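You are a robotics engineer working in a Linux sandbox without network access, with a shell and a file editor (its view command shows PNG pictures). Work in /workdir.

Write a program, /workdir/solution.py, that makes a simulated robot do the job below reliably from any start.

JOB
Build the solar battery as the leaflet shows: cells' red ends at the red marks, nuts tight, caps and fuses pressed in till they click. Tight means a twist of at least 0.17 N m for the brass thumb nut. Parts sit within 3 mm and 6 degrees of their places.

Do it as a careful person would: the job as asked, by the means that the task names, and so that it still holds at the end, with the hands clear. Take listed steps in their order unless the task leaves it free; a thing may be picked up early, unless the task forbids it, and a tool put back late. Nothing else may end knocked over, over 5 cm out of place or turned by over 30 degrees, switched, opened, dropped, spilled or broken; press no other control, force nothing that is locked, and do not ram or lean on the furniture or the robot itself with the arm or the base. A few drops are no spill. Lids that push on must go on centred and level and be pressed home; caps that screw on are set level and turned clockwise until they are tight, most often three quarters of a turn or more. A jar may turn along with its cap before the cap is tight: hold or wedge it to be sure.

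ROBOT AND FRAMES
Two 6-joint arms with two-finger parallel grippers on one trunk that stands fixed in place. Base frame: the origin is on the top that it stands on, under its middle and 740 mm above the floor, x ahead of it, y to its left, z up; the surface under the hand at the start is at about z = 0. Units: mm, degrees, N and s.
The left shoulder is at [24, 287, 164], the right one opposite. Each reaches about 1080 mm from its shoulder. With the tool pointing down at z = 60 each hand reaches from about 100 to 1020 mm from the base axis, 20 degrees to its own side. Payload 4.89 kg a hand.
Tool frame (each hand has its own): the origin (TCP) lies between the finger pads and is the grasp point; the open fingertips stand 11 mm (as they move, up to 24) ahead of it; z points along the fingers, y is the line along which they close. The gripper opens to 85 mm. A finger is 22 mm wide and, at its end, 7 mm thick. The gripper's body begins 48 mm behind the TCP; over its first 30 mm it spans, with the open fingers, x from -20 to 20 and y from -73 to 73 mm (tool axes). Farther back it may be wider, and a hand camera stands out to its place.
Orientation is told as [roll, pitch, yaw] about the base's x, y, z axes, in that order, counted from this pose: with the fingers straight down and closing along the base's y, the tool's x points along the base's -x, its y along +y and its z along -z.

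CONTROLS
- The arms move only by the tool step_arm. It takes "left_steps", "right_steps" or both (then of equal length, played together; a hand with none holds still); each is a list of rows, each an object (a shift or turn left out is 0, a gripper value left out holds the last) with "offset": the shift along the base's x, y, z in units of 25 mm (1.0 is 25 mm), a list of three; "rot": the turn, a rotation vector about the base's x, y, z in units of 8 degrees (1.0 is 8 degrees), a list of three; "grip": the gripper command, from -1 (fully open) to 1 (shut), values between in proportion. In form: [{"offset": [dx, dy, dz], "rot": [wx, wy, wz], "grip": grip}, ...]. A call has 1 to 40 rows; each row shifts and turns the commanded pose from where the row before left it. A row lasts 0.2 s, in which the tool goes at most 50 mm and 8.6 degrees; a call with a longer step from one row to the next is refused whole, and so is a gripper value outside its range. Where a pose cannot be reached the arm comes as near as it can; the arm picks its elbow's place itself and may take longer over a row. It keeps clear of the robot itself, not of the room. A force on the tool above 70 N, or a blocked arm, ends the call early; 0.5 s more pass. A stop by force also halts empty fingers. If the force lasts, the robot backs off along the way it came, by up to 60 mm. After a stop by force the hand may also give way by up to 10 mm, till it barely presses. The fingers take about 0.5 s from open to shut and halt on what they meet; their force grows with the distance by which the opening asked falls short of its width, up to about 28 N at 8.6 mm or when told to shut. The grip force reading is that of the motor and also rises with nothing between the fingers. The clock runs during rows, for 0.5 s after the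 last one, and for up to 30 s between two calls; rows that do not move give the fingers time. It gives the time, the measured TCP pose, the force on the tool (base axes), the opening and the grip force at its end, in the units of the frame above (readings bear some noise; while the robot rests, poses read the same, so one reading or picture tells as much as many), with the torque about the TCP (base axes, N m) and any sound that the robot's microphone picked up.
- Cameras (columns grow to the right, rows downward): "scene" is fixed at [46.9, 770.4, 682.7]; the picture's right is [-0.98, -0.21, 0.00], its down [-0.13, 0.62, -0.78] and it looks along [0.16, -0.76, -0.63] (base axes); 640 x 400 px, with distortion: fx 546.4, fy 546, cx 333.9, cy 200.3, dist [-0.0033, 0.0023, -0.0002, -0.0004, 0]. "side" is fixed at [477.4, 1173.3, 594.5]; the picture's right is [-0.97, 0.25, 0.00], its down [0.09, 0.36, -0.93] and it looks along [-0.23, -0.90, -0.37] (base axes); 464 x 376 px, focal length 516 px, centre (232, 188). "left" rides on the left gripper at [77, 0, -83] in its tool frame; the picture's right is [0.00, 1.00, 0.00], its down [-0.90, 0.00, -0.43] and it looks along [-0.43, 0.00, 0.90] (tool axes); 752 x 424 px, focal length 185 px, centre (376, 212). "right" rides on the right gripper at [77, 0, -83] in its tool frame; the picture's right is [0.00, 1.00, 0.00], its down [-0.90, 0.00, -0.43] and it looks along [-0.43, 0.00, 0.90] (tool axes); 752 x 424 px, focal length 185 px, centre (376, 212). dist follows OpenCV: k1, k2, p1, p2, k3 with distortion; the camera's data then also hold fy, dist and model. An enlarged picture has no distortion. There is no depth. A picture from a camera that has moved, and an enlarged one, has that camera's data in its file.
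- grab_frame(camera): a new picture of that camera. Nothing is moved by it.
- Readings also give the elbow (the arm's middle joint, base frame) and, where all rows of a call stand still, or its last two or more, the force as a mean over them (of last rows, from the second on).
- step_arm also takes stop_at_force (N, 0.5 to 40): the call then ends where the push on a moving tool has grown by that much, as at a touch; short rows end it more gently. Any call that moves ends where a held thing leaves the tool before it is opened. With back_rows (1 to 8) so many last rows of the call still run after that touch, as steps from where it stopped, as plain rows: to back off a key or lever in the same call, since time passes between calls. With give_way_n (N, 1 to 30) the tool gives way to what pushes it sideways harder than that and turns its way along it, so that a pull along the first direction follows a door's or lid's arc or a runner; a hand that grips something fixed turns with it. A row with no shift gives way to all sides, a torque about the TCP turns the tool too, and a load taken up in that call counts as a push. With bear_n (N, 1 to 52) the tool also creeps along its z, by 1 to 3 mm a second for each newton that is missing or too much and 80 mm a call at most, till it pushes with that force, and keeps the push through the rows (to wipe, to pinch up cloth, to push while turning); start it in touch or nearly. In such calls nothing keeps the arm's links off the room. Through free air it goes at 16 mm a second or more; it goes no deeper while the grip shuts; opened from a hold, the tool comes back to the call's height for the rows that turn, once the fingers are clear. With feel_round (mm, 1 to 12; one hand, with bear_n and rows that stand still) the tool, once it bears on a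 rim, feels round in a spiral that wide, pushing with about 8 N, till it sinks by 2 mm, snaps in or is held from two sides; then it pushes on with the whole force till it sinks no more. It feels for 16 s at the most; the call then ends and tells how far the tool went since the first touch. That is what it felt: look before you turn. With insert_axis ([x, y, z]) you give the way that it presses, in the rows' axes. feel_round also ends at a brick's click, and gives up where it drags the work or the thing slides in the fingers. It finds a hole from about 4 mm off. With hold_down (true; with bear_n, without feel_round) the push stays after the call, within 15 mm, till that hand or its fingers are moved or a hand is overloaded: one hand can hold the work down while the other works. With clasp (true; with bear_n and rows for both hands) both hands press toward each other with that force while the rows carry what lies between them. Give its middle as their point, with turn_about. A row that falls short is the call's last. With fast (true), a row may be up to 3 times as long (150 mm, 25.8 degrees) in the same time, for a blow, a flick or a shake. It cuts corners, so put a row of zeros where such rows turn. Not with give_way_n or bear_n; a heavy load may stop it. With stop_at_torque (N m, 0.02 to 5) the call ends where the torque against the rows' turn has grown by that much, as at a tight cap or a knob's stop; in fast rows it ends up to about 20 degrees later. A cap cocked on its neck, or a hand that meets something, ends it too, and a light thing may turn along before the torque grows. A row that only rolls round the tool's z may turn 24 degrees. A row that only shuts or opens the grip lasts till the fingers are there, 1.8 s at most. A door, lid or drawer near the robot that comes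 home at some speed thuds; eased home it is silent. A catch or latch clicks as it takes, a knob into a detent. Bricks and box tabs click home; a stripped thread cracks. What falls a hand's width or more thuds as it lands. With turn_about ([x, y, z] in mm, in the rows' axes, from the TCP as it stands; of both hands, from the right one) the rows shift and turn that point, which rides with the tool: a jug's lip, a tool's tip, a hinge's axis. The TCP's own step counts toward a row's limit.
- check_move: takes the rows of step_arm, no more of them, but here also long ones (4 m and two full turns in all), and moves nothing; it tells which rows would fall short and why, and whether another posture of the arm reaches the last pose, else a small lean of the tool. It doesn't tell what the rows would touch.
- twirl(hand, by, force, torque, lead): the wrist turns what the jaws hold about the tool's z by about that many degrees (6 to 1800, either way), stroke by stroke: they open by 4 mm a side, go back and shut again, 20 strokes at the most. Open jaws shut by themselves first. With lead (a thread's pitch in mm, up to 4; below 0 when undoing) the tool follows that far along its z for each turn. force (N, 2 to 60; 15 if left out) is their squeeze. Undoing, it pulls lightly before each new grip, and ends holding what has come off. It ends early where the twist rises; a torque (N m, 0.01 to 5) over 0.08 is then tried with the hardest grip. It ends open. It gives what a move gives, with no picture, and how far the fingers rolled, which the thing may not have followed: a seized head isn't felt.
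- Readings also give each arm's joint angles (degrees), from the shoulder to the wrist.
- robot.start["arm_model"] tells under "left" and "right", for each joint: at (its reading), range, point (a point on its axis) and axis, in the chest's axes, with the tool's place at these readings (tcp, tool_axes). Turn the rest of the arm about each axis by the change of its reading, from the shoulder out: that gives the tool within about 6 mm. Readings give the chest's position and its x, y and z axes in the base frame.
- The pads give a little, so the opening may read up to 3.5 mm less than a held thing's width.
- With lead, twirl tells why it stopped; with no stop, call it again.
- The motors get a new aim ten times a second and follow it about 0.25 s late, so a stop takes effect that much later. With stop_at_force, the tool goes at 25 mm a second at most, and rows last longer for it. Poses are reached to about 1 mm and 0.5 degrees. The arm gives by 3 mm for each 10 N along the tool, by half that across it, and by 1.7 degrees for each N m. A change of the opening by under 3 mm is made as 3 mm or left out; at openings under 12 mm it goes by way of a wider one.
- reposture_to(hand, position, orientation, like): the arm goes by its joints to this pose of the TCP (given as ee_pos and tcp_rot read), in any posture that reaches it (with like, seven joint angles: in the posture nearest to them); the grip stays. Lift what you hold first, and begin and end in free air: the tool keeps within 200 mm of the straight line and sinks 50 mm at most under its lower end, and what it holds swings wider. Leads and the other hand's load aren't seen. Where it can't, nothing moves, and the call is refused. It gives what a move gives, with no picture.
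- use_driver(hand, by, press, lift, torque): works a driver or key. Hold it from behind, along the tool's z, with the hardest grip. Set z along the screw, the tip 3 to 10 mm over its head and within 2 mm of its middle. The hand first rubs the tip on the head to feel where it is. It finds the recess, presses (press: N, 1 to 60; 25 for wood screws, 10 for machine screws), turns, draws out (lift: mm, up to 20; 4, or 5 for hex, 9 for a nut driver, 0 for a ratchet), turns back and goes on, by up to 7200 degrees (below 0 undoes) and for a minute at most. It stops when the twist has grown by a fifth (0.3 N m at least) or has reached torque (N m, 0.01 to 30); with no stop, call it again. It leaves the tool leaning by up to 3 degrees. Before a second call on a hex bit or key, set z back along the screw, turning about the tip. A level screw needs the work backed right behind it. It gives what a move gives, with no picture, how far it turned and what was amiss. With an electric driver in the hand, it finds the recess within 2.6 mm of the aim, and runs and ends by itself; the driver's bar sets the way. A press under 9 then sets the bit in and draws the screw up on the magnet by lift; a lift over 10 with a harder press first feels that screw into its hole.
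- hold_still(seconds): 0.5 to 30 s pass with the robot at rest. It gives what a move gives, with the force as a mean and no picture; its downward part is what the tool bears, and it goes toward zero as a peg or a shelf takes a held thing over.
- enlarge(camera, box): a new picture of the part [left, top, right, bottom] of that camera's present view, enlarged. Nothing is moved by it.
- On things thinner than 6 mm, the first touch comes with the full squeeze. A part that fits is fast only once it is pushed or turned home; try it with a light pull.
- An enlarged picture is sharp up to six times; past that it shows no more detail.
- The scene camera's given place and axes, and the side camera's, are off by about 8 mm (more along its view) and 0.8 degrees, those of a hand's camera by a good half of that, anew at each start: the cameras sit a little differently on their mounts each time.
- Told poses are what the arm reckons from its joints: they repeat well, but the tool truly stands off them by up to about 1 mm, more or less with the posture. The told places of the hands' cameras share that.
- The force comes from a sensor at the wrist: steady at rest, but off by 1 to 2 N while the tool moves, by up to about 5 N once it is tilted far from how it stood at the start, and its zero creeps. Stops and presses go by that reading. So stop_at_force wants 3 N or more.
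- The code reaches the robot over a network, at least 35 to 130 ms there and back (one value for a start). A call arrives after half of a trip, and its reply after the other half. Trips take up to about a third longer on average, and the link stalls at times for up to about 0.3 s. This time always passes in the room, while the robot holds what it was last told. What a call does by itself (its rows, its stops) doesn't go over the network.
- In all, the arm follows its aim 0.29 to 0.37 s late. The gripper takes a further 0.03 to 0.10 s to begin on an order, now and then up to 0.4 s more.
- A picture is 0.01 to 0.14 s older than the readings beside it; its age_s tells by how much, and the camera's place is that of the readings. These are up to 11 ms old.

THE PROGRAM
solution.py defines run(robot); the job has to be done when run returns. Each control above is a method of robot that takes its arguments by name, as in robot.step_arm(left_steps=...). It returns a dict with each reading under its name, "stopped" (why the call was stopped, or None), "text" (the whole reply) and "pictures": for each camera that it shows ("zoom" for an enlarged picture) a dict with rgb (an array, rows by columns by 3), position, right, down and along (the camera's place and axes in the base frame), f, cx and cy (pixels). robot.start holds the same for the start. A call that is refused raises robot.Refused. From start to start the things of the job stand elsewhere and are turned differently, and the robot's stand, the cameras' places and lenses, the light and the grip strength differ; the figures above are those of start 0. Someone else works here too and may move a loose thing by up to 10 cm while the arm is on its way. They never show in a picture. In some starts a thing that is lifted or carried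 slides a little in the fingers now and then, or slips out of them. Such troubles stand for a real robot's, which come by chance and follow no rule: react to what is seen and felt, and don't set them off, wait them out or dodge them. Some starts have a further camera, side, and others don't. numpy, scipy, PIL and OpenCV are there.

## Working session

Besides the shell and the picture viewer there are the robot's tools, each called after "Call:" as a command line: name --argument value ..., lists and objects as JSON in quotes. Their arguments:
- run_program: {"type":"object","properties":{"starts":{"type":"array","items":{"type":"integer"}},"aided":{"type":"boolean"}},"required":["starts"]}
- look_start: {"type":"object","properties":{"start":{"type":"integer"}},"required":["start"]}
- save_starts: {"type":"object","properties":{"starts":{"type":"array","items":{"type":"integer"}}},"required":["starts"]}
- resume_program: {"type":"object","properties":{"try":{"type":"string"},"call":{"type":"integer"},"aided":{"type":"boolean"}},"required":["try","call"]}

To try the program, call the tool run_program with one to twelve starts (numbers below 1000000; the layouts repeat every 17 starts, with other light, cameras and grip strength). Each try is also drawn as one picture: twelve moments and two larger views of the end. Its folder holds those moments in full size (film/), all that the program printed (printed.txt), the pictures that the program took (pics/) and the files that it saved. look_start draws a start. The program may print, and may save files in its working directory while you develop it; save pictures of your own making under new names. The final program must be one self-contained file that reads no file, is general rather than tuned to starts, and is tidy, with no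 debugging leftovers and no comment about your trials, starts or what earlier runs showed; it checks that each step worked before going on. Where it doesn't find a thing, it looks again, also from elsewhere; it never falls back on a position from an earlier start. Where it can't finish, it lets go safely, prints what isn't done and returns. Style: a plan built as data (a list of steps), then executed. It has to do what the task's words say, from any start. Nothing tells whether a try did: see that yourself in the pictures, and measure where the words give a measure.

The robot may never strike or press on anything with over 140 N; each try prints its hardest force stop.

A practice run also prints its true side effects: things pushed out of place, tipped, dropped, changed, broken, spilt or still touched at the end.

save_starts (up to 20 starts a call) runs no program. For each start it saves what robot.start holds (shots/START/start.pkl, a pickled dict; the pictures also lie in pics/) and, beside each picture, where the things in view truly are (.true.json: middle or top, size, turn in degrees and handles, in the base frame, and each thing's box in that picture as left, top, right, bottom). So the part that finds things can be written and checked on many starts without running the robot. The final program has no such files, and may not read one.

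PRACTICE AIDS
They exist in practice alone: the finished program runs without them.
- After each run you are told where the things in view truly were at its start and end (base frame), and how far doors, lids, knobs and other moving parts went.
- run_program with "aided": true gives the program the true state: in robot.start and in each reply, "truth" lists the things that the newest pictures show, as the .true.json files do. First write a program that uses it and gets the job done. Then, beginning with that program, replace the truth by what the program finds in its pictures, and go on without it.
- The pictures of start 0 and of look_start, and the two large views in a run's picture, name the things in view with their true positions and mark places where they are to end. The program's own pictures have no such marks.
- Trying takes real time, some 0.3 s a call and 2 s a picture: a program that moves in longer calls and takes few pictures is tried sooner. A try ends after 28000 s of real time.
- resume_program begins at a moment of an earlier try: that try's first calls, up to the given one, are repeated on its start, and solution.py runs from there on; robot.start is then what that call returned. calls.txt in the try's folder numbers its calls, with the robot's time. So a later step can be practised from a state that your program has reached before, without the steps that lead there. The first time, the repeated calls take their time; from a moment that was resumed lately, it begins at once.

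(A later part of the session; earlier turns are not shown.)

```bash
cd /workdir/dev; sed -n 272,296p src/30_vision.py; cat src/50_bench.py
```

```text
    outlines = [Outline(view, group, others) for view in views]
    return [outline for outline in outlines if len(outline.points) >= 12]


def fit(group, views, others, play, reaches=(3, 1.5, 1), axes=np.eye(3)):
    """Moves a rigid group of things onto the views' edges; tells whether the views bear it out there.

    play: by how much the group may be off, as three shifts and three turns along the axes given.
    """
    lead = group[0]
    start, riders = lead.pose, [inverse(lead.pose) @ thing.pose for thing in group]
    stiffness = np.kron(np.eye(2), axes.T) / np.array(play)[:, None]
    for number, reach in enumerate(reaches):
        if number == 0 or reaches[number - 1] > 2:
            outlines = outlines_of(group, views, others)
        if not outlines:
            lead.support = 0.0
            return False
        for outline in outlines:
            outline.measure(lead.pose, reach)
        for tolerance in (reach / 2, reach / 3, reach / 3):
            rows, wants = zip(*(outline.equations(lead.pose, tolerance) for outline in outlines))
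            rows = np.vstack([each[:, :6] for each in rows] + [stiffness])
            wants = np.concatenate(wants + (stiffness @ step_between(lead.pose, start),))
            lead.pose = moved(lead.pose, np.linalg.solve(rows.T @ rows, rows.T @ wants))
# ---------------------------------------------------------------- knowing where things are

class Bench:
    """The arms and all that is known of the table; moves the cameras about to keep that knowledge fresh."""
    SURVEYS = ((0, 0), (120, 15), (-120, -15), (60, 30))
    BEARINGS = (((-5, -12), (22, 12)), ((25, -15), (42, 15)))

    def __init__(self, robot):
        self.arms = [Arm(robot, "left"), Arm(robot, "right")]
        self.room = Room(robot, self.arms)
        self.span = (self.arms[1].pose[1, 3] - 100, min(self.arms[0].pose[1, 3] + 300, 680))
        self.base, self.table, self.surveys = None, None, 0
        self.loose, self.mounted = [], {}

    @property
    def assembly(self):
        return [self.base, *self.mounted.values()] if self.base else []

    def parts(self, *without):
        return [thing for thing in self.assembly + self.loose if thing not in without]

    def surroundings(self, *without):
        return Surroundings(self.room, self.parts(*without) + (self.table.fixtures if self.table else []))

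    def travel(self, arm, tool, opening=None, parking=False):
        """Takes the empty hand up, and then over everything to the pose or to the clear height above it."""
        around = self.surroundings()
        risen, above = around.lifted(np.array([arm.aim, tool]))
        way = around.lifted(self.room.way(arm, risen, above))
        self.set_out(arm, [risen, *way, tool], parking)
        arm.move(way, opening=opening)

    def set_out(self, arm, tools, parking=False):
        """Raises the hand to the first of the poses, and makes sure that the arm can go on through the others."""
        if tools[0][2, 3] > arm.aim[2, 3] + 1 and not arm.follow(tools[:1], 20) and arm.reply["stopped"]:
            raise Trouble(f"the {arm.name} hand is caught")
        if not parking:
            self.make_way(arm, tools)
        if not arm.reaches(tools[1:]):
            arm.shunned.append((tools[-1], np.inf))
            raise Trouble(f"the {arm.name} hand can't get there")

    def make_way(self, arm, tools):
        """Has the other arm stand aside for these poses of the arm."""
        other, stand = self.room.other(arm), self.room.stand_for(arm, tools)
        if not other.is_at(stand):
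            self.travel(other, stand, parking=True)

    def sweep(self):
        """Pictures of the whole table; each sweep takes them from other places than the one before."""
        offset, yaw = self.SURVEYS[self.surveys % len(self.SURVEYS)]
        self.surveys += 1
        count = int(np.ceil((self.span[1] - self.span[0]) / 250)) + 1
        stations = np.clip(np.linspace(*self.span, count) + offset, *self.span)
        views = []
        for arm in self.arms:
            mine = sorted((y for y in stations if (y - np.median(stations)) * arm.side > -10), key=lambda y: -arm.side * y)
            shots = [(shift(x, y, 335) @ turn(Z, yaw) @ turn(Y, tilt) @ TOOL_DOWN, edges)
                     for y in mine for x, tilt, edges in ((340, 10, (20, 310)), (440, 0, (270, 590)))]
            taken = []
            for tool, edges in shots:
                if np.isfinite(self.room.strain(arm, tool[None])[0]):
                    self.travel(arm, tool, opening=85)
                    taken.append(arm.picture([(x, tool[1, 3] + y, 0) for x in edges for y in (-215, 215)], 0))
            if arm.table_colour is None:
                arm.table_colour = table_colour([view.rgb for view in taken])
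            views += taken
        return views

    def survey(self):
        """Finds the base and all loose parts afresh."""
        views = self.sweep()
        self.find_base(views)
        for arm in self.arms[::-1]:
            if not arm.calibrated:
                self.table = Table(views)
                self.calibrate(arm)
        self.table.refresh(views)
        self.loose = identify(FAMILIES, views, self.assembly, self.on_table)

    def on_table(self, view, pixel):
        """The level on which a part seen at that pixel would lie; none beyond where parts can be."""
        point = view.on_level(pixel, 10)
        within = 40 < point[0] < self.table.back - 3 and abs(point[1] - self.base.centre[1]) < 620
        return {self.table.level(point)} if within else ()

    def on_base(self, thing):
        return (abs(apply(inverse(self.base.pose), thing.centre)) < BASE.corners.max(0))[:2].all()

    def find_base(self, views):
        """Finds the base, with what is mounted on it, wherever it stands in the views."""
        solids = [dataclasses.replace(solid, colour="any", centre=apply(step.seat, solid.centre))
                  for step in self.mounted for solid in step.part.solids]
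        built = Part("battery", BASE.solids + solids, BASE.spots) if solids else BASE
        groups = [[view for view in views if view.arm is arm] for arm in self.arms] + [[view] for view in views]
        found = [thing for group in groups for thing in search(built, group, [], lambda *_: (-6, 4))]
        if not found:
            raise Trouble("the base is not to be seen")
        self.base = self.base or Thing(BASE, np.eye(4))
        self.place_base(max(found, key=standing).pose)
        self.room.mind(self.assembly)

    def place_base(self, frame):
        """Takes the base, with what is mounted on it, to stand level on the table where a fit has put its top."""
        level = shift(*apply(frame, 84 * Z)[:2]) @ turn(Z, np.degrees(np.arctan2(frame[1, 0], frame[0, 0])))
        change, self.base.pose = level @ inverse(self.base.pose), level
        for thing in self.mounted.values():
            thing.pose = change @ thing.pose

    def calibrate(self, arm):
        """Looks at the base from six sides to learn how the camera sits on the hand."""
        around, plates = self.surroundings(), self.base.centre * [1, 1, 0] + 84 * Z
        tools = around.lifted(np.array([arm.viewpoint(plates, height, yaw, 8, aside) for yaw in range(0, 360, 30)
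                                        for height in (150, 270) for aside in (-25, 0, 25)]))
        tools = tools[self.room.strain(arm, tools) < 0.6]
        traits = np.c_[tools[:, :3, 3] / 100, 1.5 * tools[:, :2, 0]]
        chosen = [0]
        while len(chosen) < min(6, len(tools)):
            chosen.append(norm(traits[:, None] - traits[chosen]).min(1).argmax())
        if len(chosen) > 1:
            views = []
            for tool in sorted(tools[chosen], key=lambda each: arm.posture(each[None])[0][0, 3]):
                self.travel(arm, tool)
                views.append(arm.picture(self.base.corners, 5))
            arm.calibrated = calibrate(arm, views, self.base)
            if not arm.calibrated and self.surveys < 3:
                raise Trouble("the base has been moved")

    def look(self, thing, margin, handy=None, like=None):
        """Two pictures of the thing from places that see it unhindered.

        handy: the arm that had best take them. like: a tool pose to stay near to.
        """
        around, others = self.surroundings(), self.parts(thing)
        height = max(240 - thing.centre[2], 150, 1.7 * thing.part.radius, 1.9 * margin)
        options = []
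        for arm, bearings in itertools.product(self.arms, self.BEARINGS):
            extra = 3 * (handy not in (arm, None)) + bearings[0][0] / 15
            if any(option[0] < extra + 1.5 for option in options):
                continue
            for yaw, tilt in itertools.product(range(0, 360, 30), (0, 20, -20)):
                tools = around.lifted(np.array([arm.viewpoint(thing.centre, height, yaw, *each, tilt) for each in bearings]))
                cost = self.room.strain(arm, tools).sum() + abs(tilt) / 30 + (tools[:, 2, 3].mean() - thing.centre[2]) / 100
                if np.isfinite(cost):
                    rolls = arm.posture(np.array([tools[1], arm.aim if like is None else like]))[0][:, 3]
                    cost += np.ptp(rolls) / 200 + 4 * sum(hidden(inner_points(thing), arm, tool, others) for tool in tools)
                    options.append((cost + extra, arm, tools))
        if not options:
            raise Trouble(f"no camera gets near the {thing.part.name}")
        _, arm, tools = min(options, key=lambda option: option[0])
        views = []
        for tool in tools:
            self.travel(arm, tool, opening=85)
            views.append(arm.picture(thing.corners, margin))
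        return views

    def inspect(self, thing, handy=None, like=None):
        """Looks closely at where a loose thing was seen, and round about if it has gone; gives it as it lies now."""
        families = [family for family in FAMILIES if thing.part in family]
        raised = {bottom for bottom in [thing.corners[:, 2].min()] if bottom > 14}

        def levels(view, pixel):
            near = norm(view.on_level(pixel, thing.centre[2]) - thing.centre) < thing.part.radius + margin
            return raised | {self.table.level(view.on_level(pixel, 10))} if near else ()

        for margin in (18, 130, 18):
            views = self.look(thing, margin, handy, like)
            self.loose = [other for other in self.loose if other is not thing]
            found = identify(families, views, self.parts(), levels, 12)
            unmoved = Thing(thing.part, thing.pose)
            fit([unmoved], views, self.parts(), (3, 3, 3, 4, 4, 4), (4, 2.5, 1.5, 1))
            doubt(unmoved, views, self.parts(), raised | {self.table.level(thing.centre)})
            if all(standing(unmoved) > 1.15 * standing(each) for each in found if overlap(each, unmoved)):
                found = [each for each in found if not overlap(each, unmoved)] + [unmoved]
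            found = [each for each in found if each.support > SURE + 2 / each.part.radius
                     and not any(overlap(each, other) for other in self.loose)]
            self.loose += found
            alike = [each for each in found if each.part is thing.part]
            if alike:
                thing = max(alike, key=standing)
                if margin < 100:
                    return thing
            elif margin > 100:
                break
        raise Trouble(f"the {thing.part.name} is not where it was")

    def follow_base(self, views, *others):
        """Fits the base and what is mounted on it to the views."""
        others = self.loose + [thing for thing in others if thing not in self.loose]
        before = self.base.pose
        self.place_base(before)
        found = fit(self.assembly, views, others, (3, 3, 0.4, 0.1, 0.1, 2))
        if not found:
            self.place_base(before)
        return found

    def seat(self, step):
        """The step's seat, on the studs as they really stand."""
        seat = self.base.pose @ step.seat
        studs = [(apply(self.base.pose @ other.seat, stud), apply(thing.pose, stud))
                 for other, thing in self.mounted.items() if other.part is CELL for stud in ((0, 33, 85), (0, -33, 85))]
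        studs += [(apply(self.base.pose, post),) * 2 for post in ((104, 33, 94), (-104, -33, 94))]
        studs = np.array([each for each in studs if norm((each[0] - seat[:3, 3])[:2]) < 30])
        if not len(studs):
            return seat
        drawn, real = studs[:, 0] * [1, 1, 0], studs[:, 1] * [1, 1, 0]
        twist = np.degrees(np.cross(unit(drawn[0] - drawn[-1]), unit(real[0] - real[-1])))
        return moved(seat, np.r_[np.mean(real - drawn, 0), twist])
```

```bash
cd /workdir/dev; cat src/60_job.py
```

```text
# ---------------------------------------------------------------- doing the job

class Job(Bench):
    """Carries out the steps of the plan."""
    ATTEMPTS = 14
    TIGHT = 0.25
    LOWEST_CARRY = 30

    def __init__(self, robot):
        super().__init__(robot)
        self.held, self.floor = None, self.LOWEST_CARRY

    @property
    def clicked(self):
        """Whether a click has been heard since the last part was picked up."""
        return any(arm.clicked for arm in self.arms)

    def install(self, step):
        """Tries until the step's part sits in its seat; tells whether it does."""
        self.floor = self.LOWEST_CARRY
        for _ in range(self.ATTEMPTS):
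            try:
                if self.attempt(step):
                    return True
            except Exception as trouble:
                print(f"{step.label}: {trouble}")
        return False

    def attempt(self, step):
        """Takes a part to the step's seat or, if it lies badly for that, to a better place; tells whether it is mounted."""
        fallen = self.put_back()
        if fallen:
            self.seek(step, fallen)
        if not any(thing.part is step.part for thing in self.loose):
            self.survey()
        candidates = [thing for thing in self.loose if thing.part is step.part]
        if not candidates:
            raise Trouble(f"no {step.part.name} is to be seen")
        thing = max(candidates, key=lambda each: each.support - each.tilt / 300 + self.on_base(each)
                    - norm(each.centre - self.base.centre) / 700)
        self.room.mind(self.assembly + [Thing(step.part, self.seat(step))])
        rough = self.surroundings(thing).to_seat(thing, self.seat(step), self.arms)
        expected = thing.centre
        thing = self.inspect(thing, rough.arm, thing.pose @ rough.grip) if rough else self.inspect(thing)
        if norm((thing.centre - expected)[:2]) > 25 and self.table.level(expected):
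            self.loose = []
            raise Trouble(f"the {thing.part.name} has been moved, and maybe its tray")
        error = self.misfit(step, thing)
        if norm(error[:2]) < 2.5 and error[2] < step.let_go and norm(error[3:]) < 6:
            return self.complete(step, thing, rough.arm if rough else self.arms[0])
        carry = self.choose(step, thing)
        if carry is None:
            self.drag(thing)
            return False
        self.pick(thing, carry)
        if carry.staged:
            self.set_down(carry.target)
            return False
        self.insert(step, thing, carry)
        return self.complete(step, thing, carry.arm)

    def choose(self, step, thing):
        """A carry to the seat or else one to the table that leads on to the seat; None if no grip reaches the thing."""
        around, seat = self.surroundings(thing), self.seat(step)
        direct = around.to_seat(thing, seat, self.arms)
        if direct and direct.cost < 5:
            return direct
        options = [(direct.cost - 4, direct)] if direct else []
        spots = self.table.free_spots(thing, self.parts(thing), seat[:3, 3])
        as_it_lies = shift(*-thing.centre[:2], -thing.corners[:, 2].min()) @ thing.pose
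        for rest in [resting(thing.part, up) for up in thing.part.rests[:2]] + [as_it_lies]:
            if rest is as_it_lies and options:
                break
            for carry in around.to_table(thing, rest, spots)[:5]:
                placed = Thing(thing.part, carry.target)
                onward = around.to_seat(placed, seat, self.arms)
                if onward or rest is as_it_lies or placed.rest < thing.rest:
                    options.append((carry.cost / 2 + (onward.cost if onward else 20), carry))
        return min(options, key=lambda option: option[0])[1] if options else None

    def drag(self, thing):
        """Draws a thing out of a tight spot with shut fingers bearing on its top."""
        way = self.surroundings(thing).to_open(thing)
        if way is None:
            thing.support -= 0.2
            raise Trouble(f"the {thing.part.name} can't be reached")
        arm, tool, move = way
        self.travel(arm, tool, opening=0)
        self.descend(arm, shift(z=8) @ tool, 6)
        arm.lower(shift(z=-4) @ tool, 4, 1.5)
        arm.shunned.append((tool, 1.5))
        arm.bear(7, 1)
        arm.bear(7, norm(move) / 15, move)
        thing.pose = shift(*move) @ thing.pose

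    def pick(self, thing, carry):
        arm = carry.arm
        self.travel(arm, thing.pose @ carry.grip, opening=carry.opening)
        tool = thing.pose @ carry.grip
        clear = 15 + thing.corners[:, 2].max() - tip_height(tool, carry.opening)
        self.descend(arm, shift(z=clear) @ tool, 8)
        view, others = arm.picture(thing.corners), self.parts(thing)
        if hidden(inner_points(thing), arm, arm.pose, others + [view.hand]) < 0.4:
            if not fit([thing], [view], others, (2, 2, 0.2, 0.5, 0.5, 2), (2.5, 1.5), view.frame[:3, :3]):
                raise Trouble(f"the {thing.part.name} has been moved")
        tool = thing.pose @ carry.grip
        self.descend(arm, tool, 6, slack=2)
        arm.grip(0)
        slip = step_between(inverse(carry.grip), inverse(arm.pose) @ thing.pose)
        carry.grip = inverse(moved(inverse(carry.grip), slip * [1, 0, 1, 0, 1, 0]))
        if not -3.5 < arm.width - carry.width < 2.5:
            arm.shunned.append((tool, 1.5))
            arm.grip(carry.opening)
            raise Trouble(f"the jaws didn't get hold of the {thing.part.name}")
        self.held = (thing, carry, thing.pose)
        self.track_load()
        for each in self.arms:
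            each.clicked = False

    def track_load(self):
        """Takes the held thing to be where the hand has it now."""
        thing, carry, _ = self.held
        thing.pose = carry.arm.pose @ inverse(carry.grip)
        carry.arm.load = apply(inverse(carry.arm.pose), edge_points(thing)[::3])

    def descend(self, arm, tool, force, slack=0.0):
        """Goes down to a pose where nothing should be in the way."""
        if tool[2, 3] < arm.aim[2, 3] and arm.lower(tool, force, 5) and arm.pose[2, 3] - tool[2, 3] > slack:
            arm.shunned.append((tool, 1.5))
            raise Trouble(f"the {arm.name} hand met something on its way down")

    def carry_to(self, target):
        """Takes the held thing to a pose or just above it: by a low way, unless something unseen has been met on one."""
        thing, carry, _ = self.held
        arm, around, tool = carry.arm, self.surroundings(thing), target @ carry.grip
        self.track_load()
        way = around.low_way(arm, tool, self.floor, self.table.back)
        self.set_out(arm, [*way, tool])
        arrived = arm.follow(way[1:], 30, stop_at_force=10)
        self.track_load()
        if not arrived:
            self.floor = around.top
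            raise Trouble(f"the {arm.name} hand met something on its way")
        if not carry.holds:
            raise Trouble(f"the {thing.part.name} slipped out")

    def release(self):
        _, carry, _ = self.held
        self.track_load()
        carry.arm.grip(carry.width + Surroundings.RELEASE)
        self.held, carry.arm.load = None, NO_LOAD

    def set_down(self, target):
        _, carry, _ = self.held
        self.carry_to(target)
        carry.arm.lower(shift(z=12) @ target @ carry.grip, 8, 5)
        carry.arm.lower(shift(z=-3) @ target @ carry.grip, 4, 1.5)
        self.release()

    def put_back(self):
        """Empties the hand, if it can by putting what it holds back where it came from; else gives the thing that it lost."""
        if not self.held:
            return None
        thing, carry, origin = self.held
        with contextlib.suppress(Trouble):
            if carry.holds:
                return self.set_down(origin)
        with contextlib.suppress(Trouble):
            if carry.holds:
                carry.arm.lower(shift(z=-thing.corners[:, 2].min()) @ carry.arm.aim, 6, 5)
        self.release()
        return thing

    def seek(self, step, thing):
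        """Looks for a fallen part in its seat and round where it fell; failing that, calls for a fresh survey."""
        fall = self.surroundings(thing).close_up(thing.centre).headroom(edge_points(thing))[0].min()
        thing.pose = shift(z=-fall) @ thing.pose
        with contextlib.suppress(Trouble):
            if norm(self.misfit(step, thing)[:2]) < 20:
                self.check(step, thing)
        try:
            self.inspect(thing)
        except Trouble:
            self.loose = []

    def line_up(self, step, thing, carry):
        """Looks at the held part over its seat; gives the tool's pose that would seat it."""
        arm, spin = carry.arm, pose(rotation=(inverse(self.seat(step)) @ carry.target)[:3, :3])
        above = shift(z=step.entry + Surroundings.CLEARANCE + step.aside / 7)
        places = [above @ shift(*side * step.aside * (carry.target @ carry.grip)[:3, 1]) @ carry.target for side in (1, -1)]
        self.carry_to(min(places, key=lambda each: self.room.strain(arm, (each @ carry.grip)[None])[0]))
        seated = Thing(thing.part, carry.target)
        view = arm.picture(np.vstack([seated.corners, thing.corners]), 45 if thing.part.radius < 100 else 5)
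        if not self.follow_base([view], thing):
            self.loose = []
            raise Trouble("the base has been moved")
        firm, slid = Thing(thing.part, thing.pose), Thing(thing.part, thing.pose)
        fit([firm], [view], self.parts(thing), (0.4, 0.2, 0.25, 0.2, 0.4, 0.2), (1.5, 1, 1), arm.pose[:3, :3])
        fit([slid], [view], self.parts(thing), (2, 0.2, 2, 0.3, 5, 0.3), (5, 3, 1.5, 1), arm.pose[:3, :3])
        best = slid if slid.support > firm.support + 0.12 else firm
        thing.pose, thing.support = best.pose, best.support
        if best.support < LIKELY:
            raise Trouble(f"the {thing.part.name} has slid in the fingers")
        carry.grip = inverse(thing.pose) @ arm.pose
        carry.target = self.seat(step) @ spin
        if step.aside:
            self.carry_to(above @ carry.target)
        return carry.target @ carry.grip

    def insert(self, step, thing, carry):
        """Puts the held part into its seat, feeling round for it if need be, and lets go."""
        arm, weight = carry.arm, 8 if thing.part is CELL else 4
        hops = [radius * np.array([np.cos(spin), np.sin(spin)]) for radius, count in ((0, 1), (0.9, 6), (1.8, 9))
                for spin in np.linspace(0, 2 * np.pi, count, endpoint=False)]
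        heights = []
        for some in (hops[:1], hops + hops[:1]):
            tool = self.line_up(step, thing, carry)
            self.descend(arm, shift(z=step.entry + 4) @ tool, 10, slack=4)
            for hop in some:
                arm.move([shift(*hop, step.entry + 4) @ tool], pace=8)
                arm.lower(shift(*hop, -1) @ tool, weight, 1.5)
                heights.append(arm.pose[2, 3] - tool[2, 3])
                rim = np.median(heights)
                if 1.5 < heights[-1] < max((step.entry + step.let_go) / 2, step.entry - 4, rim - 2.5):
                    arm.bear(15, 2, give_way_n=3)
                if arm.pose[2, 3] - tool[2, 3] < step.let_go + np.clip(rim - step.entry - 0.5, 0, 3):
                    return self.release()
                arm.move([shift(z=4) @ arm.pose])
                if arm.reading("ft_force")[2] < -weight - 4:
                    return self.release()
        raise Trouble(f"the {thing.part.name} doesn't go in")

    def complete(self, step, thing, arm):
        """Tightens or presses the part as the step asks, and checks that it sits."""
        for _ in range(3):
            firm = {"tighten": self.tighten, "press": self.press}.get(step.finish, lambda *_: True)(step, thing, arm)
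            error = self.check(step, thing, arm)
            if norm(error[:2]) > 2.5 or norm(error[3:]) > 10:
                break
            if firm and abs(error[2]) < 2 and norm(error[3:]) < 5:
                self.loose.remove(thing)
                self.mounted[step] = thing
                return True
            if not step.finish:
                self.press(step, thing, arm)
        raise Trouble(f"the {thing.part.name} doesn't sit right")

    def nearest_seat(self, step, thing):
        """The step's seat, turned as the thing is if its symmetry allows."""
        spins = self.seat(step) @ turns_of(step.part)
        return spins[np.argmax(spins[:, :3, 0] @ thing.pose[:3, 0])]

    def misfit(self, step, thing):
        """The shift and turn by which the thing is off its seat."""
        return step_between(self.nearest_seat(step, thing), thing.pose) * [1, 1, 1, 1, 1, thing.part.symmetry < ROUND]

    def check(self, step, thing, arm=None):
        """Looks at a part that should be in its seat; gives how far it is from there."""
        views = self.look(thing, 45 if thing.part.radius < 100 else 5, arm)
        self.follow_base(views)
        others, seat = self.parts(thing), self.nearest_seat(step, thing)
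        best = Thing(thing.part, seat)
        fit([best], views, others, (0.6, 0.6, 0.4, 0.05, 0.05, 1), (2, 1.5, 1))
        raised = [Thing(thing.part, shift(z=share * step.entry) @ seat) for share in (0.3, 0.65, 1)]
        for each in raised:
            fit([each], views, others, (3, 3, 3, 4, 4, 4))
        best = max([best] + [each for each in raised if each.support > best.support + 0.1], key=standing)
        if best.support < (LIKELY if step.finish else SURE):
            raise Trouble(f"the {thing.part.name} isn't in its seat")
        thing.pose, thing.support = best.pose, best.support
        return self.misfit(step, thing)

    def stand_over(self, point, arm, opening, turning):
        """Brings a hand to just above a point; gives the arm and its pose with the fingertips at the point.

        turning: the hand must be upright and free to roll.
        """
        around = self.surroundings()
        tools = pokes(point, opening, (0,) if turning else (0, -15, 15))
        options = []
        for each in self.arms:
            costs = around.arm_cost(each, tools)
            rolls = each.posture(np.vstack([tools, each.aim[None]]))[0][:, 3]
            blocked = np.mean(np.isinf(costs[abs(rolls[:-1]) < 160])) * turning
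            costs = costs + leans(tools) / 15 + abs(rolls[:-1] - rolls[-1]) / 200 + 2 * (each is not arm) + 20 * blocked
            options.append((costs.min(), each, tools[costs.argmin()]))
        cost, arm, tool = min(options, key=lambda option: option[0])
        if np.isinf(cost):
            raise Trouble("no hand can get there")
        self.travel(arm, tool, opening=opening)
        if turning:
            self.make_way(arm, tools)
        return arm, tool

    def press(self, step, thing, arm):
        """Presses the part down with shut fingers; tells whether it has clicked."""
        if not self.clicked:
            arm, tool = self.stand_over(self.seat(step)[:3, 3] * [1, 1, 0] + thing.corners[:, 2].max() * Z, arm, 0, False)
            arm.lower(shift(z=-step.entry) @ tool, 5)
            for force in (30, 52) if step.finish else (15,):
                if not self.clicked:
                    arm.bear(force, 2.5)
            arm.move([shift(z=15) @ tool], pace=10)
        return self.clicked

    def tighten(self, step, thing, arm):
        """Runs the nut down its stud, with the fingertips staying above the busbar; tells whether it has come tight."""
        lowest = self.seat(step)[:3, 3] + 11.5 * Z
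        spare = max(thing.corners[:, 2].max() - 6.5 - lowest[2], 0)
        arm, tool = self.stand_over(lowest, arm, 34, True)
        self.descend(arm, shift(z=spare) @ tool, 6, slack=2)
        for _ in range(4):
            if arm.twirl(self.TIGHT, lead=float(np.clip(spare / 3, 0.1, 1))):
                return True
            spare, roll = max(spare - 2.7, 0), step_between(np.eye(4), inverse(tool) @ arm.pose)[5]
            arm.move([shift(z=spare) @ tool @ turn(Z, roll)])
        return False

    def withdraw(self):
        """Empties the hands and takes them up and away from the work."""
        with contextlib.suppress(Trouble):
            self.put_back()
        for arm in self.arms:
            if not any(arm.is_at(stand) for stand in self.room.stands[arm]):
                with contextlib.suppress(Trouble):
                    self.travel(arm, self.room.stands[arm][0], parking=True)


def run(robot):
    job = Job(robot)
    remaining = list(PLAN)
    while remaining and job.install(remaining[0]):
        remaining.pop(0)
    job.withdraw()
    print("Not done: " + ", ".join(step.label for step in remaining) if remaining else "The battery is built.")
```

```bash
cd /workdir/dev; cat src/40_room.py
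```

```text
# ---------------------------------------------------------------- room to move

class Relief:
    """The height of things over a patch of the table, also when they are thickened by some margins."""

    def __init__(self, things, low, high, pitch, margins):
        self.low, self.pitch = np.array(low[:2], float), pitch
        self.shape = np.ceil((np.array(high[:2]) - self.low) / pitch).astype(int)
        heights = np.zeros(self.shape, np.float32)
        for thing in things:
            back = inverse(thing.pose)
            for solid in thing.part.solids:
                cells = self.cells(apply(thing.pose, solid.corners))
                (x0, y0), (x1, y1) = cells.min(0), cells.max(0) + 1
                if solid.half[2] > PAINT and x1 - x0 > 1 and y1 - y0 > 1:
                    places = np.moveaxis(np.mgrid[x0:x1, y0:y1, :1][..., 0], 0, -1) * pitch + [*self.low, 500]
                    drop = cast([solid], apply(back, places), np.broadcast_to(-back[:3, 2], places.shape))[0]
                    heights[x0:x1, y0:y1] = np.maximum(heights[x0:x1, y0:y1], 500 - drop)
        sizes = [2 * round(margin / pitch) + 1 for margin in margins]
        self.levels = [cv2.dilate(heights, cv2.getStructuringElement(cv2.MORPH_ELLIPSE, (size, size))) for size in sizes]

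    def cells(self, points):
        return np.clip(np.rint((points[..., :2] - self.low) / self.pitch).astype(int), 0, self.shape - 1)

    def headroom(self, points):
        """For each margin, how far the points lie above the things."""
        cells = self.cells(points)
        flat = cells[..., 0] * self.shape[1] + cells[..., 1]
        return np.array([points[..., 2] - level.ravel()[flat] for level in self.levels])


class Table:
    """What a survey shows besides the parts: where the table is bare, the trays and the leaflet."""
    PITCH = 4

    def __init__(self, views):
        self.grid = np.moveaxis(np.mgrid[0:700:self.PITCH, -1100:1300:self.PITCH, 6:7][..., 0], 0, -1).astype(float)
        self.refresh(views)
        self.leaflet, self.back = [], 560
        behind_trays = self.grid[..., 0] > min([tray.corners[:, 0].max() for tray in self.trays], default=450)
        strips = self.patches(self.seen(views, "paper", (1, 88)) * behind_trays, 1000)
        for patch in sorted(strips, key=lambda strip: strip[:, 0].min())[:1]:
            self.back, sides = patch[:, 0].min(), (patch[:, 1].min(), patch[:, 1].max())
            sheet = Part("leaflet", [box("any", (300, np.ptp(sides) + 20, 8), 150, 0, -4)])
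            self.leaflet = [Thing(sheet, shift(self.back, np.mean(sides)) @ turn(Y, -50))]

    def refresh(self, views):
        """Notes where the table is bare and where the trays stand."""
        self.elbow_room = self.PITCH * cv2.distanceTransform(self.seen(views, "table", (1, 1)), cv2.DIST_L2, 3)
        self.trays = []
        for patch in self.patches(self.seen(views, "wood", (5, 5)), 8000):
            (x, y), (length, width), angle = cv2.minAreaRect(patch.astype(np.float32))
            solids = [box("any", (length, width, 6))]
            solids += [box("any", (5, width + 2, 10.5), side * (length - 3) / 2) for side in (-1, 1)]
            solids += [box("any", (length + 2, 5, 10.5), 0, side * (width - 3) / 2) for side in (-1, 1)]
            if not self.level(x * X + y * Y):
                self.trays.append(Thing(Part("tray", solids), shift(x, y) @ turn(Z, angle)))

    @property
    def fixtures(self):
        return self.trays + self.leaflet

    def seen(self, views, colour, least):
        """Where some view shows the colour, in patches of at least that many cells each way."""
        mask = np.uint8(np.max([view.likeness_at(self.grid, colour) > 0.5 for view in views], 0))
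        mask = cv2.morphologyEx(mask, cv2.MORPH_CLOSE, np.ones((3, 3)))
        return cv2.morphologyEx(mask, cv2.MORPH_OPEN, np.ones(least))

    def patches(self, mask, least_area):
        _, labels, stats, _ = cv2.connectedComponentsWithStats(np.uint8(mask))
        areas = stats[1:, cv2.CC_STAT_AREA] * self.PITCH ** 2
        return [self.grid[labels == index + 1][:, :2] for index in np.argsort(-areas) if areas[index] > least_area]

    def level(self, point):
        """The height of the tray or of the table under a point."""
        return 6 * any(fills(tray, point * [1, 1, 0] + 3 * Z) for tray in self.trays)

    def free_spots(self, thing, others, goal):
        """Places, some way apart, where the thing would have the bare table to itself, each with a cost."""
        spots, room = self.grid[::5, ::5].reshape(-1, 3) * [1, 1, 0], self.elbow_room[::5, ::5].ravel()
        for other in others:
            local = apply(inverse(other.pose), spots + other.centre * Z) - other.part.centre
            apart = norm(np.maximum(abs(local) - np.ptp(other.part.corners, axis=0) / 2, 0))
            room = np.minimum(room, apart - 0.4 * other.corners[:, 2].max())
        room, away = room - thing.part.radius, norm(spots - thing.centre)
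        usable = (spots[:, 0] > 100) & (spots[:, 0] < self.back - 20) & (room > 15) & (away > 50)
        costs = np.maximum(50 - room, 0) / 25 + away / 800 + norm(spots - goal) / 250
        chosen = []
        for index in np.flatnonzero(usable)[np.argsort(costs[usable])]:
            if len(chosen) < 10 and all(norm(spots[index] - place) > 90 for place, _ in chosen):
                chosen.append((spots[index], costs[index]))
        return chosen


class Room:
    """Where the arms may go: clear of themselves, the walls and the fixed cameras. While one works, the other stands aside."""
    STANDS = ((65, 380), (95, 300), (45, 330), (30, 400), (15, 400), (0, 400), (-15, 400))
    UNDER_SHOULDER = ((150, 165, 195, 225), (70, 88, 112, 999))

    def __init__(self, robot, arms):
        self.arms = arms
        self.cameras = np.array([picture["position"] for name, picture in robot.start["pictures"].items()
                                 if name in ("scene", "side")])
        self.sides = (min(arms[1].pose[1, 3] - 470, -520), max(arms[0].pose[1, 3] + 250, 900))
        self.stands = {}
        self.mind([])

    def mind(self, things):
        """Notes how far each arm may swing outward before its shoulder meets one of the things, and where it can stand aside."""
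        points = np.vstack([0 * X] + [edge_points(thing) for thing in things])
        for arm in self.arms:
            out = (points - arm.root)[:, :2] * [1, arm.side]
            out = out[points[:, 2] > np.interp(norm(out), *self.UNDER_SHOULDER)]
            arm.most_swing = 60 + np.degrees(np.arctan2(out[:, 1], out[:, 0])).min(initial=180)
            stands = np.array([shift(*arm.root[:2]) @ turn(Z, arm.side * swing) @ shift(reach, -arm.side * arm.wrist_offset, 270)
                               @ turn(Z, -arm.side * swing / 2) @ TOOL_DOWN for swing, reach in self.STANDS])
            free = arm.posture(stands)[2] & (self.leeway(arm, arm.balls(stands)) >= 5)
            self.stands[arm] = stands[free][:3] if free.any() else stands[-1:]

    def other(self, arm):
        return self.arms[arm is self.arms[0]]

    def leeway(self, arm, balls):
        """For each pose, how far the arm is from coming too near itself or the room."""
        limb, radii = balls[:, LIMB, :3], balls[:, LIMB, 3]
        return np.min([gaps(balls[:, HAND], balls[:, TRUNK]) - 20,
                       (limb[..., 1] - radii).min(1) - self.sides[0], self.sides[1] - (limb[..., 1] + radii).max(1),
                       730 - (limb[..., 0] + radii).max(1),
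                       (norm(limb[..., :2] - [-40, 0]) - radii).min(1) - 35,
                       (norm(limb[:, :, None] - self.cameras).min(2) - radii).min(1) - 70], 0)

    def passing(self, arm, balls):
        """For each stand of the other arm and each pose, how far the arm is from coming too near it."""
        other = self.other(arm)
        return np.array([gaps(balls[:, OUTER], stand) - 28 for stand in other.balls(self.stands[other])])

    def strain(self, arm, tools):
        """A cost for each tool pose: small where the arm is at ease, infinite where it can't or mustn't be."""
        angles, corners, in_reach = arm.posture(tools)
        balls = arm.balls(tools)
        room = np.minimum(self.leeway(arm, balls), self.passing(arm, balls).max(0))
        cost = (np.clip(1 - room / 30, 0, 1) + np.clip(3 - room / 2, 0, 3) + np.clip(abs(angles[:, 3]) - 140, 0, 30) / 60
                + np.clip(norm(corners[:, -1] - arm.root) - 680, 0, 200) / 150)
        for tool, penalty in arm.shunned:
            along = (norm(tools[:, :3, 3] - tool[:3, 3]) < 20) & (angle_between(tools[:, :3, 2], tool[:3, 2]) < 10)
            cost += np.where(along, np.where(angle_between(tools[:, :3, 0], tool[:3, 0]) < 25, penalty, min(penalty / 5, 2)), 0)
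        return np.where(in_reach & (room > 0), cost, np.inf)

    def way(self, arm, start, end):
        """Poses that lead from start to end, if need be by a bow round the arm's own column or away from the wall."""
        direct = arm.path(start, end)
        middle = direct[len(direct) // 2 - 1]
        outward = unit((middle[:3, 3] - arm.root) * [1, 1, 0])
        vias = [shift(*bow * outward) @ middle for bow in (0, -60, 60, -130, 130, -220)]
        ways = np.array([arm.path(start, via, 6) + arm.path(via, end, 6) for via in vias])
        return ways[np.isinf(self.strain(arm, ways.reshape(-1, 4, 4))).reshape(len(ways), -1).sum(1).argmin()]

    def stand_for(self, arm, tools):
        """The stand at which the other arm leaves the most room for these poses."""
        other = self.other(arm)
        room = np.minimum(self.passing(arm, arm.balls(np.array(tools))).min(1), 25)
        return self.stands[other][np.argmax(room + [4 * other.is_at(stand) for stand in self.stands[other]])]


# ---------------------------------------------------------------- choosing grips

def tip_height(tools, openings):
    """The height of the fingertips' lowest corner at each tool pose."""
    across, closing, along, height = np.moveaxis(tools[..., 2, :], -1, 0)
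    return height + fingertip(openings) * along - 11 * abs(across) - (openings / 2 + 7) * abs(closing)


@functools.lru_cache(None)
def grips_of(part):
    """Ways to hold a part: the tool's poses in the part's frame, the widths, and costs for the poorer holds."""
    grips = []
    for number, pinch in enumerate(part.pinches):
        faces, closing = pinch.faces, np.eye(3)[pinch.axis]
        width, area = 2 * faces.half[pinch.axis], 4 * faces.half.prod() / faces.half[pinch.axis]
        face = np.insert(list(itertools.product(np.linspace(-0.95, 0.95, 20), repeat=2)), pinch.axis, 0, 1) * faces.half
        face[:, 1] *= 0.2 if faces.round else 1
        pads = np.array(list(itertools.product(np.linspace(-11, 11, 7), (-width / 2 - 3, width / 2 + 3), (0, -4, -8, -12, -16))))
        turns = [(turn(Z, spin), np.eye(4)) for spin in range(0, 360, 15)] if faces.round else \
            [(np.eye(4), turn(Z, spin)) for spin in (0, 180)]
        pitch = 2 if faces.round or area > 500 else 1
        for slant in range(0, 360, 15):
            along = apply(turn(closing, slant), -X if pinch.axis == 2 else -Z)
            axes, extent = np.c_[np.cross(closing, along), closing, along], abs(along) @ faces.half
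            offsets = np.arange(-10, 11, 2.5 * pitch) if slant % 90 else [0]
            depths = np.arange(4.5, np.clip(2 * extent - 1.9, 7, 17), pitch)
            tips = np.array([(offset, 0, depth - extent) for offset in offsets for depth in depths])
            relative = face @ axes - tips[:, None]
            held = (relative[..., 2] < 0) & (abs(relative[..., 0]) < 11)
            hold = held.mean(1) * area
            costs = (3 * np.maximum(1 - hold / min(0.7 * area, 300), 0) + 0.3 * number + pinch.risk
                     + abs(held @ face @ axes[:, 0]) / np.maximum(held.sum(1), 1) / 8)
            points = faces.centre + (tips[:, None] + pads) @ axes.T
            free = ((part.corners - faces.centre) @ along).min() > tips[:, 2] - 48
            for solid in part.solids:
                free &= (abs(points - solid.centre) > solid.half + 1.5).any(2).all(1)
            for index in np.flatnonzero(free & (hold > min(45, 0.4 * area))):
                tool = pose(faces.centre + axes @ (tips[index] - fingertip(width) * Z), axes)
                grips += [(before @ tool @ after, width, costs[index]) for before, after in turns]
    return tuple(np.array(each) for each in zip(*grips))


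def edge_points(thing):
    return apply(thing.pose, np.vstack([solid_edges(solid, 999 * X, 2)[0] for solid in thing.part.solids]))


@functools.lru_cache(None)
def hand_points(opening):
    solids = gripper(opening).solids
    return np.vstack([solid_edges(solid, 999 * X, 5)[0] for solid in solids] + [gripper(opening).corners])


def pokes(point, opening, slants):
    """Tool poses with the fingertips at a point; at a slant, it is their lower edge that is there."""
    return np.array([shift(*point) @ turn(Z, yaw) @ turn(Y, slant) @ TOOL_DOWN @ shift(11 * np.sign(slant), 0, -fingertip(opening))
                     for slant in slants for yaw in range(0, 360, 15)])


def spokes(tool, lengths):
    """No shift, and level shifts of these lengths in eight directions about the tool."""
    closing = unit(tool[:3, 1] * [1, 1, 0])
    return [0 * X] + [length * apply(turn(Z, heading), closing) for length in lengths for heading in range(0, 360, 45)]


def leans(tools):
    return angle_between(tools[..., :3, 2], -Z)


@dataclass
class Carry:
    """How a thing is taken and where it goes.

    grip: the tool's pose in the thing's frame. staged: it goes to the table.
    """
    cost: float
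    arm: Arm
    grip: np.ndarray
    width: float
    opening: float
    target: np.ndarray = None
    staged: bool = False

    @property
    def holds(self):
        return self.arm.width > self.width - 5


class Surroundings:
    """The things that a hand has to keep clear of, and what it costs to be among them."""
    STEEPEST = 62
    RELEASE = 5
    CLEARANCE = 18

    def __init__(self, room, things):
        self.room, self.things = room, things
        self.coarse = Relief(things, (-100, -1200), (900, 1400), 6, (45,))
        self.top = 22 + max([100] + [thing.corners[:, 2].max() for thing in things if thing.part.name != "leaflet"])

    def close_up(self, point):
        return Relief(self.things, point - 260, point + 260, 1, (1.4, 3, 7))

    def lifted(self, tools, load=None):
        """The tool poses raised, if need be, until the hand and its load (points in the tool's frame) clear everything."""
        points = apply_each(tools, np.vstack([gripper(30).corners] + ([] if load is None else [load])))
        tools = tools.copy()
        tools[:, 2, 3] += np.maximum(np.maximum(self.top - points[..., 2], 10 - self.coarse.headroom(points)[0]).max(1), 0)
        return tools

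    def low_way(self, arm, end, floor, back):
        """Poses that take the arm's load to the pose end, or just above it, so that it has little way to fall.

        The load keeps close above the things under it, but no lower than floor. It goes round the high ones,
        by a shift at each end of the way and a bow between, and stays in front of x = back.
        """
        relief = Relief(self.things, (-100, -1200), (900, 1400), 4, (12,))
        direct = np.array([arm.aim] * 8 + arm.path(arm.aim, end, 22) + [end] * 8)
        held = apply_each(direct, arm.load)
        points = np.hstack([held, apply_each(direct, hand_points(round(arm.width))[::3])])
        bottoms, index = held[..., 2].min(1), np.arange(len(direct))[:, None]
        leaving, arriving = np.interp(index, (0, 7, 29), (0, 1, 0)), np.interp(index, (7, 29, 37), (0, 1, 0))
        sideways = unit(np.cross(Z, end[:3, 3] - arm.aim[:3, 3]))
        options = []
        for out, into, bow in itertools.product(spokes(arm.aim, (110, 200)), spokes(end, (100, 150)), (0, -300, 300)):
            shifts = leaving * out + arriving * into + leaving * arriving * bow * sideways
            needed = maximum_filter1d(bottoms + self.CLEARANCE - relief.headroom(points + shifts[:, None])[0].min(1), 3)
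            shifts[:, 2] = np.maximum(needed, max(floor, bottoms.min())) - bottoms
            shifts[[0, -1], 2] = np.maximum(shifts[[0, -1], 2], 0)
            risks = 0.5 + (np.maximum(needed, floor) / 35) ** 2 + 15 * (held[..., 0].max(1) + shifts[:, 0] > back)
            options.append((risks @ norm(np.diff(direct[:, :3, 3] + shifts, axis=0, prepend=direct[:1, :3, 3])), shifts))
        allowed, best = min(self.room.strain(arm, direct[[0, -1]]).max(), 2) + 0.7, (np.inf, None)
        for risk, shifts in sorted(options, key=lambda option: option[0]):
            if risk < best[0]:
                way = direct.copy()
                way[:, :3, 3] += shifts
                way[:, 2, 3] += maximum_filter1d(np.maximum(-self.wrist_room(arm, way), 0), 3)
                excess = np.clip(self.room.strain(arm, way) - allowed, 0, 20).sum()
                best = min(best, (risk + 1000 * excess, way), key=lambda option: option[0])
        return best[1]

    def wrist_room(self, arm, tools):
        wrist = arm.balls(tools)[:, WRIST]
        return (self.coarse.headroom(wrist)[0] - wrist[..., 3]).min(1)

    def arm_cost(self, arm, tools, load=None):
        cost = np.maximum(self.room.strain(arm, tools), self.room.strain(arm, self.lifted(tools, load)))
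        cost += np.interp(leans(tools), (0, 45, 60), (0, 1.8, 4))
        return np.where((self.wrist_room(arm, tools) > 0) & (leans(tools) < self.STEEPEST), cost, np.inf)

    @staticmethod
    def hand_cost(relief, tools, openings):
        points = np.vstack([hand_points(round(opening)) for opening in openings])
        touches = np.hstack([relief.headroom(apply_each(some, points)).min(-1) < 1
                             for some in np.array_split(tools, 1 + len(tools) // 100)])
        return np.where(touches[0], np.inf, 0.9 * touches[1] + 0.4 * touches[2])

    def takes(self, thing, arms, grips, widths, costs):
        """Ways to take the thing with these grips, the cheapest first."""
        tools, floor = thing.pose @ grips, np.clip(thing.corners[:, 2].min(), 0, 6)
        usable = np.flatnonzero((leans(tools) < self.STEEPEST) & (abs(tools[:, 2, 1]) < 0.35)
                                & (tip_height(tools, widths) > floor + 1) & (widths < 80))
        relief = self.close_up(thing.centre)
        found = []
        for width in set(widths[usable]):
            some = usable[widths[usable] == width]
            by_arm = [self.arm_cost(arm, tools[some]) + costs[some] + 0.1 * abs(tools[some, 2, 1]) * 57 for arm in arms]
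            worth_it = np.argsort(np.min(by_arm, 0))[:min(600, np.isfinite(np.min(by_arm, 0)).sum())]
            if not len(worth_it):
                continue
            openings = [min(width + extra, 85) for extra in (16, 8)]
            by_opening = np.array([self.hand_cost(relief, tools[some[worth_it]], (width, opening)) + extra_cost
                                   for opening, extra_cost in zip(openings, (0, 0.5))])
            for arm, arm_costs in zip(arms, by_arm):
                found += [Carry(cost, arm, grips[index], width, openings[choice]) for cost, index, choice
                          in zip(arm_costs[worth_it] + by_opening.min(0), some[worth_it], by_opening.argmin(0))
                          if np.isfinite(cost)]
        return sorted(found, key=lambda carry: carry.cost)

    def with_target(self, part, carry, targets, relief, extra=0.0):
        """The carry with the cheapest of the targets."""
        tools = targets @ carry.grip
        costs = self.arm_cost(carry.arm, tools, apply(inverse(carry.grip), part.corners)) + extra
        costs = costs + abs(carry.arm.posture(tools)[0][:, 3]) / 900
        near = np.argsort(costs)[:24]
        costs = costs[near] + self.hand_cost(relief, tools[near], (carry.width + self.RELEASE,))
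        return dataclasses.replace(carry, cost=carry.cost + costs.min(), target=targets[near[costs.argmin()]])

    def to_seat(self, thing, seat, arms):
        """The cheapest way to carry the thing straight to its seat, or None."""
        targets, relief = seat @ turns_of(thing.part), self.close_up(seat[:3, 3])
        grips, widths, costs = grips_of(thing.part)
        suit = (leans(grips) < self.STEEPEST) & (abs(grips[:, 2, 1]) < 0.1) & (tip_height(grips, widths) > 1)
        takes = self.takes(thing, arms, grips[suit], widths[suit], costs[suit])
        best = None
        for arm in arms:
            for carry in [each for each in takes if each.arm is arm][:40]:
                if best is None or carry.cost < best.cost - 0.15:
                    carry = self.with_target(thing.part, carry, targets, relief)
                    best = carry if carry.cost < (best.cost if best else np.inf) else best
        return best

    def to_open(self, thing):
        """How to drag a thing by its top to where it can be gripped: the arm, its pose on the thing and the shift; or None."""
        relief, outline = self.close_up(thing.centre), edge_points(thing)
        clearance = cv2.distanceTransform(np.uint8(relief.levels[0] < max(outline[:, 2].min(), 0) + 3), cv2.DIST_L2, 3)
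        ends = []
        for heading in range(0, 360, 15):
            track = np.outer(np.arange(0, 151, 5), apply(turn(Z, heading), X))
            room = clearance[tuple(np.moveaxis(relief.cells(outline + track[:, None]), -1, 0))]
            free = np.logical_and.accumulate(np.diff((room == 0).sum(1), prepend=len(outline)) <= 0)
            ends += [(min(room[index].min(), 30) - index / 2, track[index]) for index in np.flatnonzero(free)[4:]]
        moves = []
        for _, move in sorted(ends, key=lambda end: -end[0]):
            if len(moves) < 8 and all(norm(move - other) > 25 for other in moves):
                moves.append(move)
        top = apply(thing.pose, thing.part.pinches[0].faces.centre) * [1, 1, 0] + outline[:, 2].max() * Z
        tools = pokes(top, 0, (0, -15, 15, -30, 30, -45, 45))
        options = [(np.inf, None)]
        for move in moves:
            onward = self.takes(Thing(thing.part, shift(*move) @ thing.pose), self.room.arms, *grips_of(thing.part))
            hand = np.max([self.hand_cost(relief, shift(*share * move) @ tools, (0,)) for share in (0, 0.3, 0.65, 1)], 0)
            extra = (onward[0].cost if onward else 15) + norm(move) / 100
            for arm in self.room.arms:
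                costs = hand + np.maximum(self.arm_cost(arm, tools), self.arm_cost(arm, shift(*move) @ tools))
                options.append((costs.min() + extra, (arm, tools[costs.argmin()], move)))
        return min(options, key=lambda option: option[0])[1]

    def awkwardness(self, frames):
        """For poses of a thing on the table, what it would cost to take it from the side of its top."""
        top = frames[0, :3, 2] * [1, 1, 0]
        lean = shift(z=25) @ turn(np.cross(Z, top), 45) @ turn(Z, np.degrees(np.arctan2(top[1], top[0])))
        tools = frames @ pose(rotation=frames[0, :3, :3].T) @ lean
        return np.min([self.arm_cost(arm, tools @ turn(Z, spin) @ TOOL_DOWN)
                       for arm in self.room.arms for spin in (0, 180)], 0).clip(0, 8)

    def to_table(self, thing, rest, spots):
        """Ways to take the thing and set it down in that pose on one of the spots, the cheapest first."""
        rests = rest @ turns_of(thing.part)

        def rest_for(grips, widths):
            """The pose that suits each grip, raised if the fingertips would else be in the table."""
            frames = rests[np.argmin(grips[:, :3, 2] @ rests[:, 2, :3].T + 2 * abs(grips[:, :3, 1] @ rests[:, 2, :3].T), -1)]
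            drops = np.maximum(1.5 - tip_height(frames @ grips, widths), 0)
            frames[:, 2, 3] += drops
            return frames, drops

        grips, widths, costs = grips_of(thing.part)
        frames, drops = rest_for(grips, widths)
        suit = (leans(frames @ grips) < self.STEEPEST) & (abs((frames @ grips)[:, 2, 1]) < 0.35) & (drops < 6)
        takes = self.takes(thing, self.room.arms, grips[suit], widths[suit], (costs + drops / 3)[suit])
        takes = [carry for arm in self.room.arms for carry in [each for each in takes if each.arm is arm][:2]]
        carries = []
        for place, extra in spots if takes else ():
            relief = Relief(self.things, place - 200, place + 200, 3, (3, 6, 12))
            places = np.array([shift(*place) @ turn(Z, spin) for spin in range(0, 360, 30)])
            extra = extra + self.awkwardness(places @ rest) / 2
            carries.append(min((self.with_target(thing.part, carry, places @ rest_for(carry.grip[None], carry.width)[0], relief, extra)
                                for carry in takes), key=lambda carry: carry.cost))
        return sorted((dataclasses.replace(carry, staged=True) for carry in carries if np.isfinite(carry.cost)),
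                      key=lambda carry: carry.cost)
```

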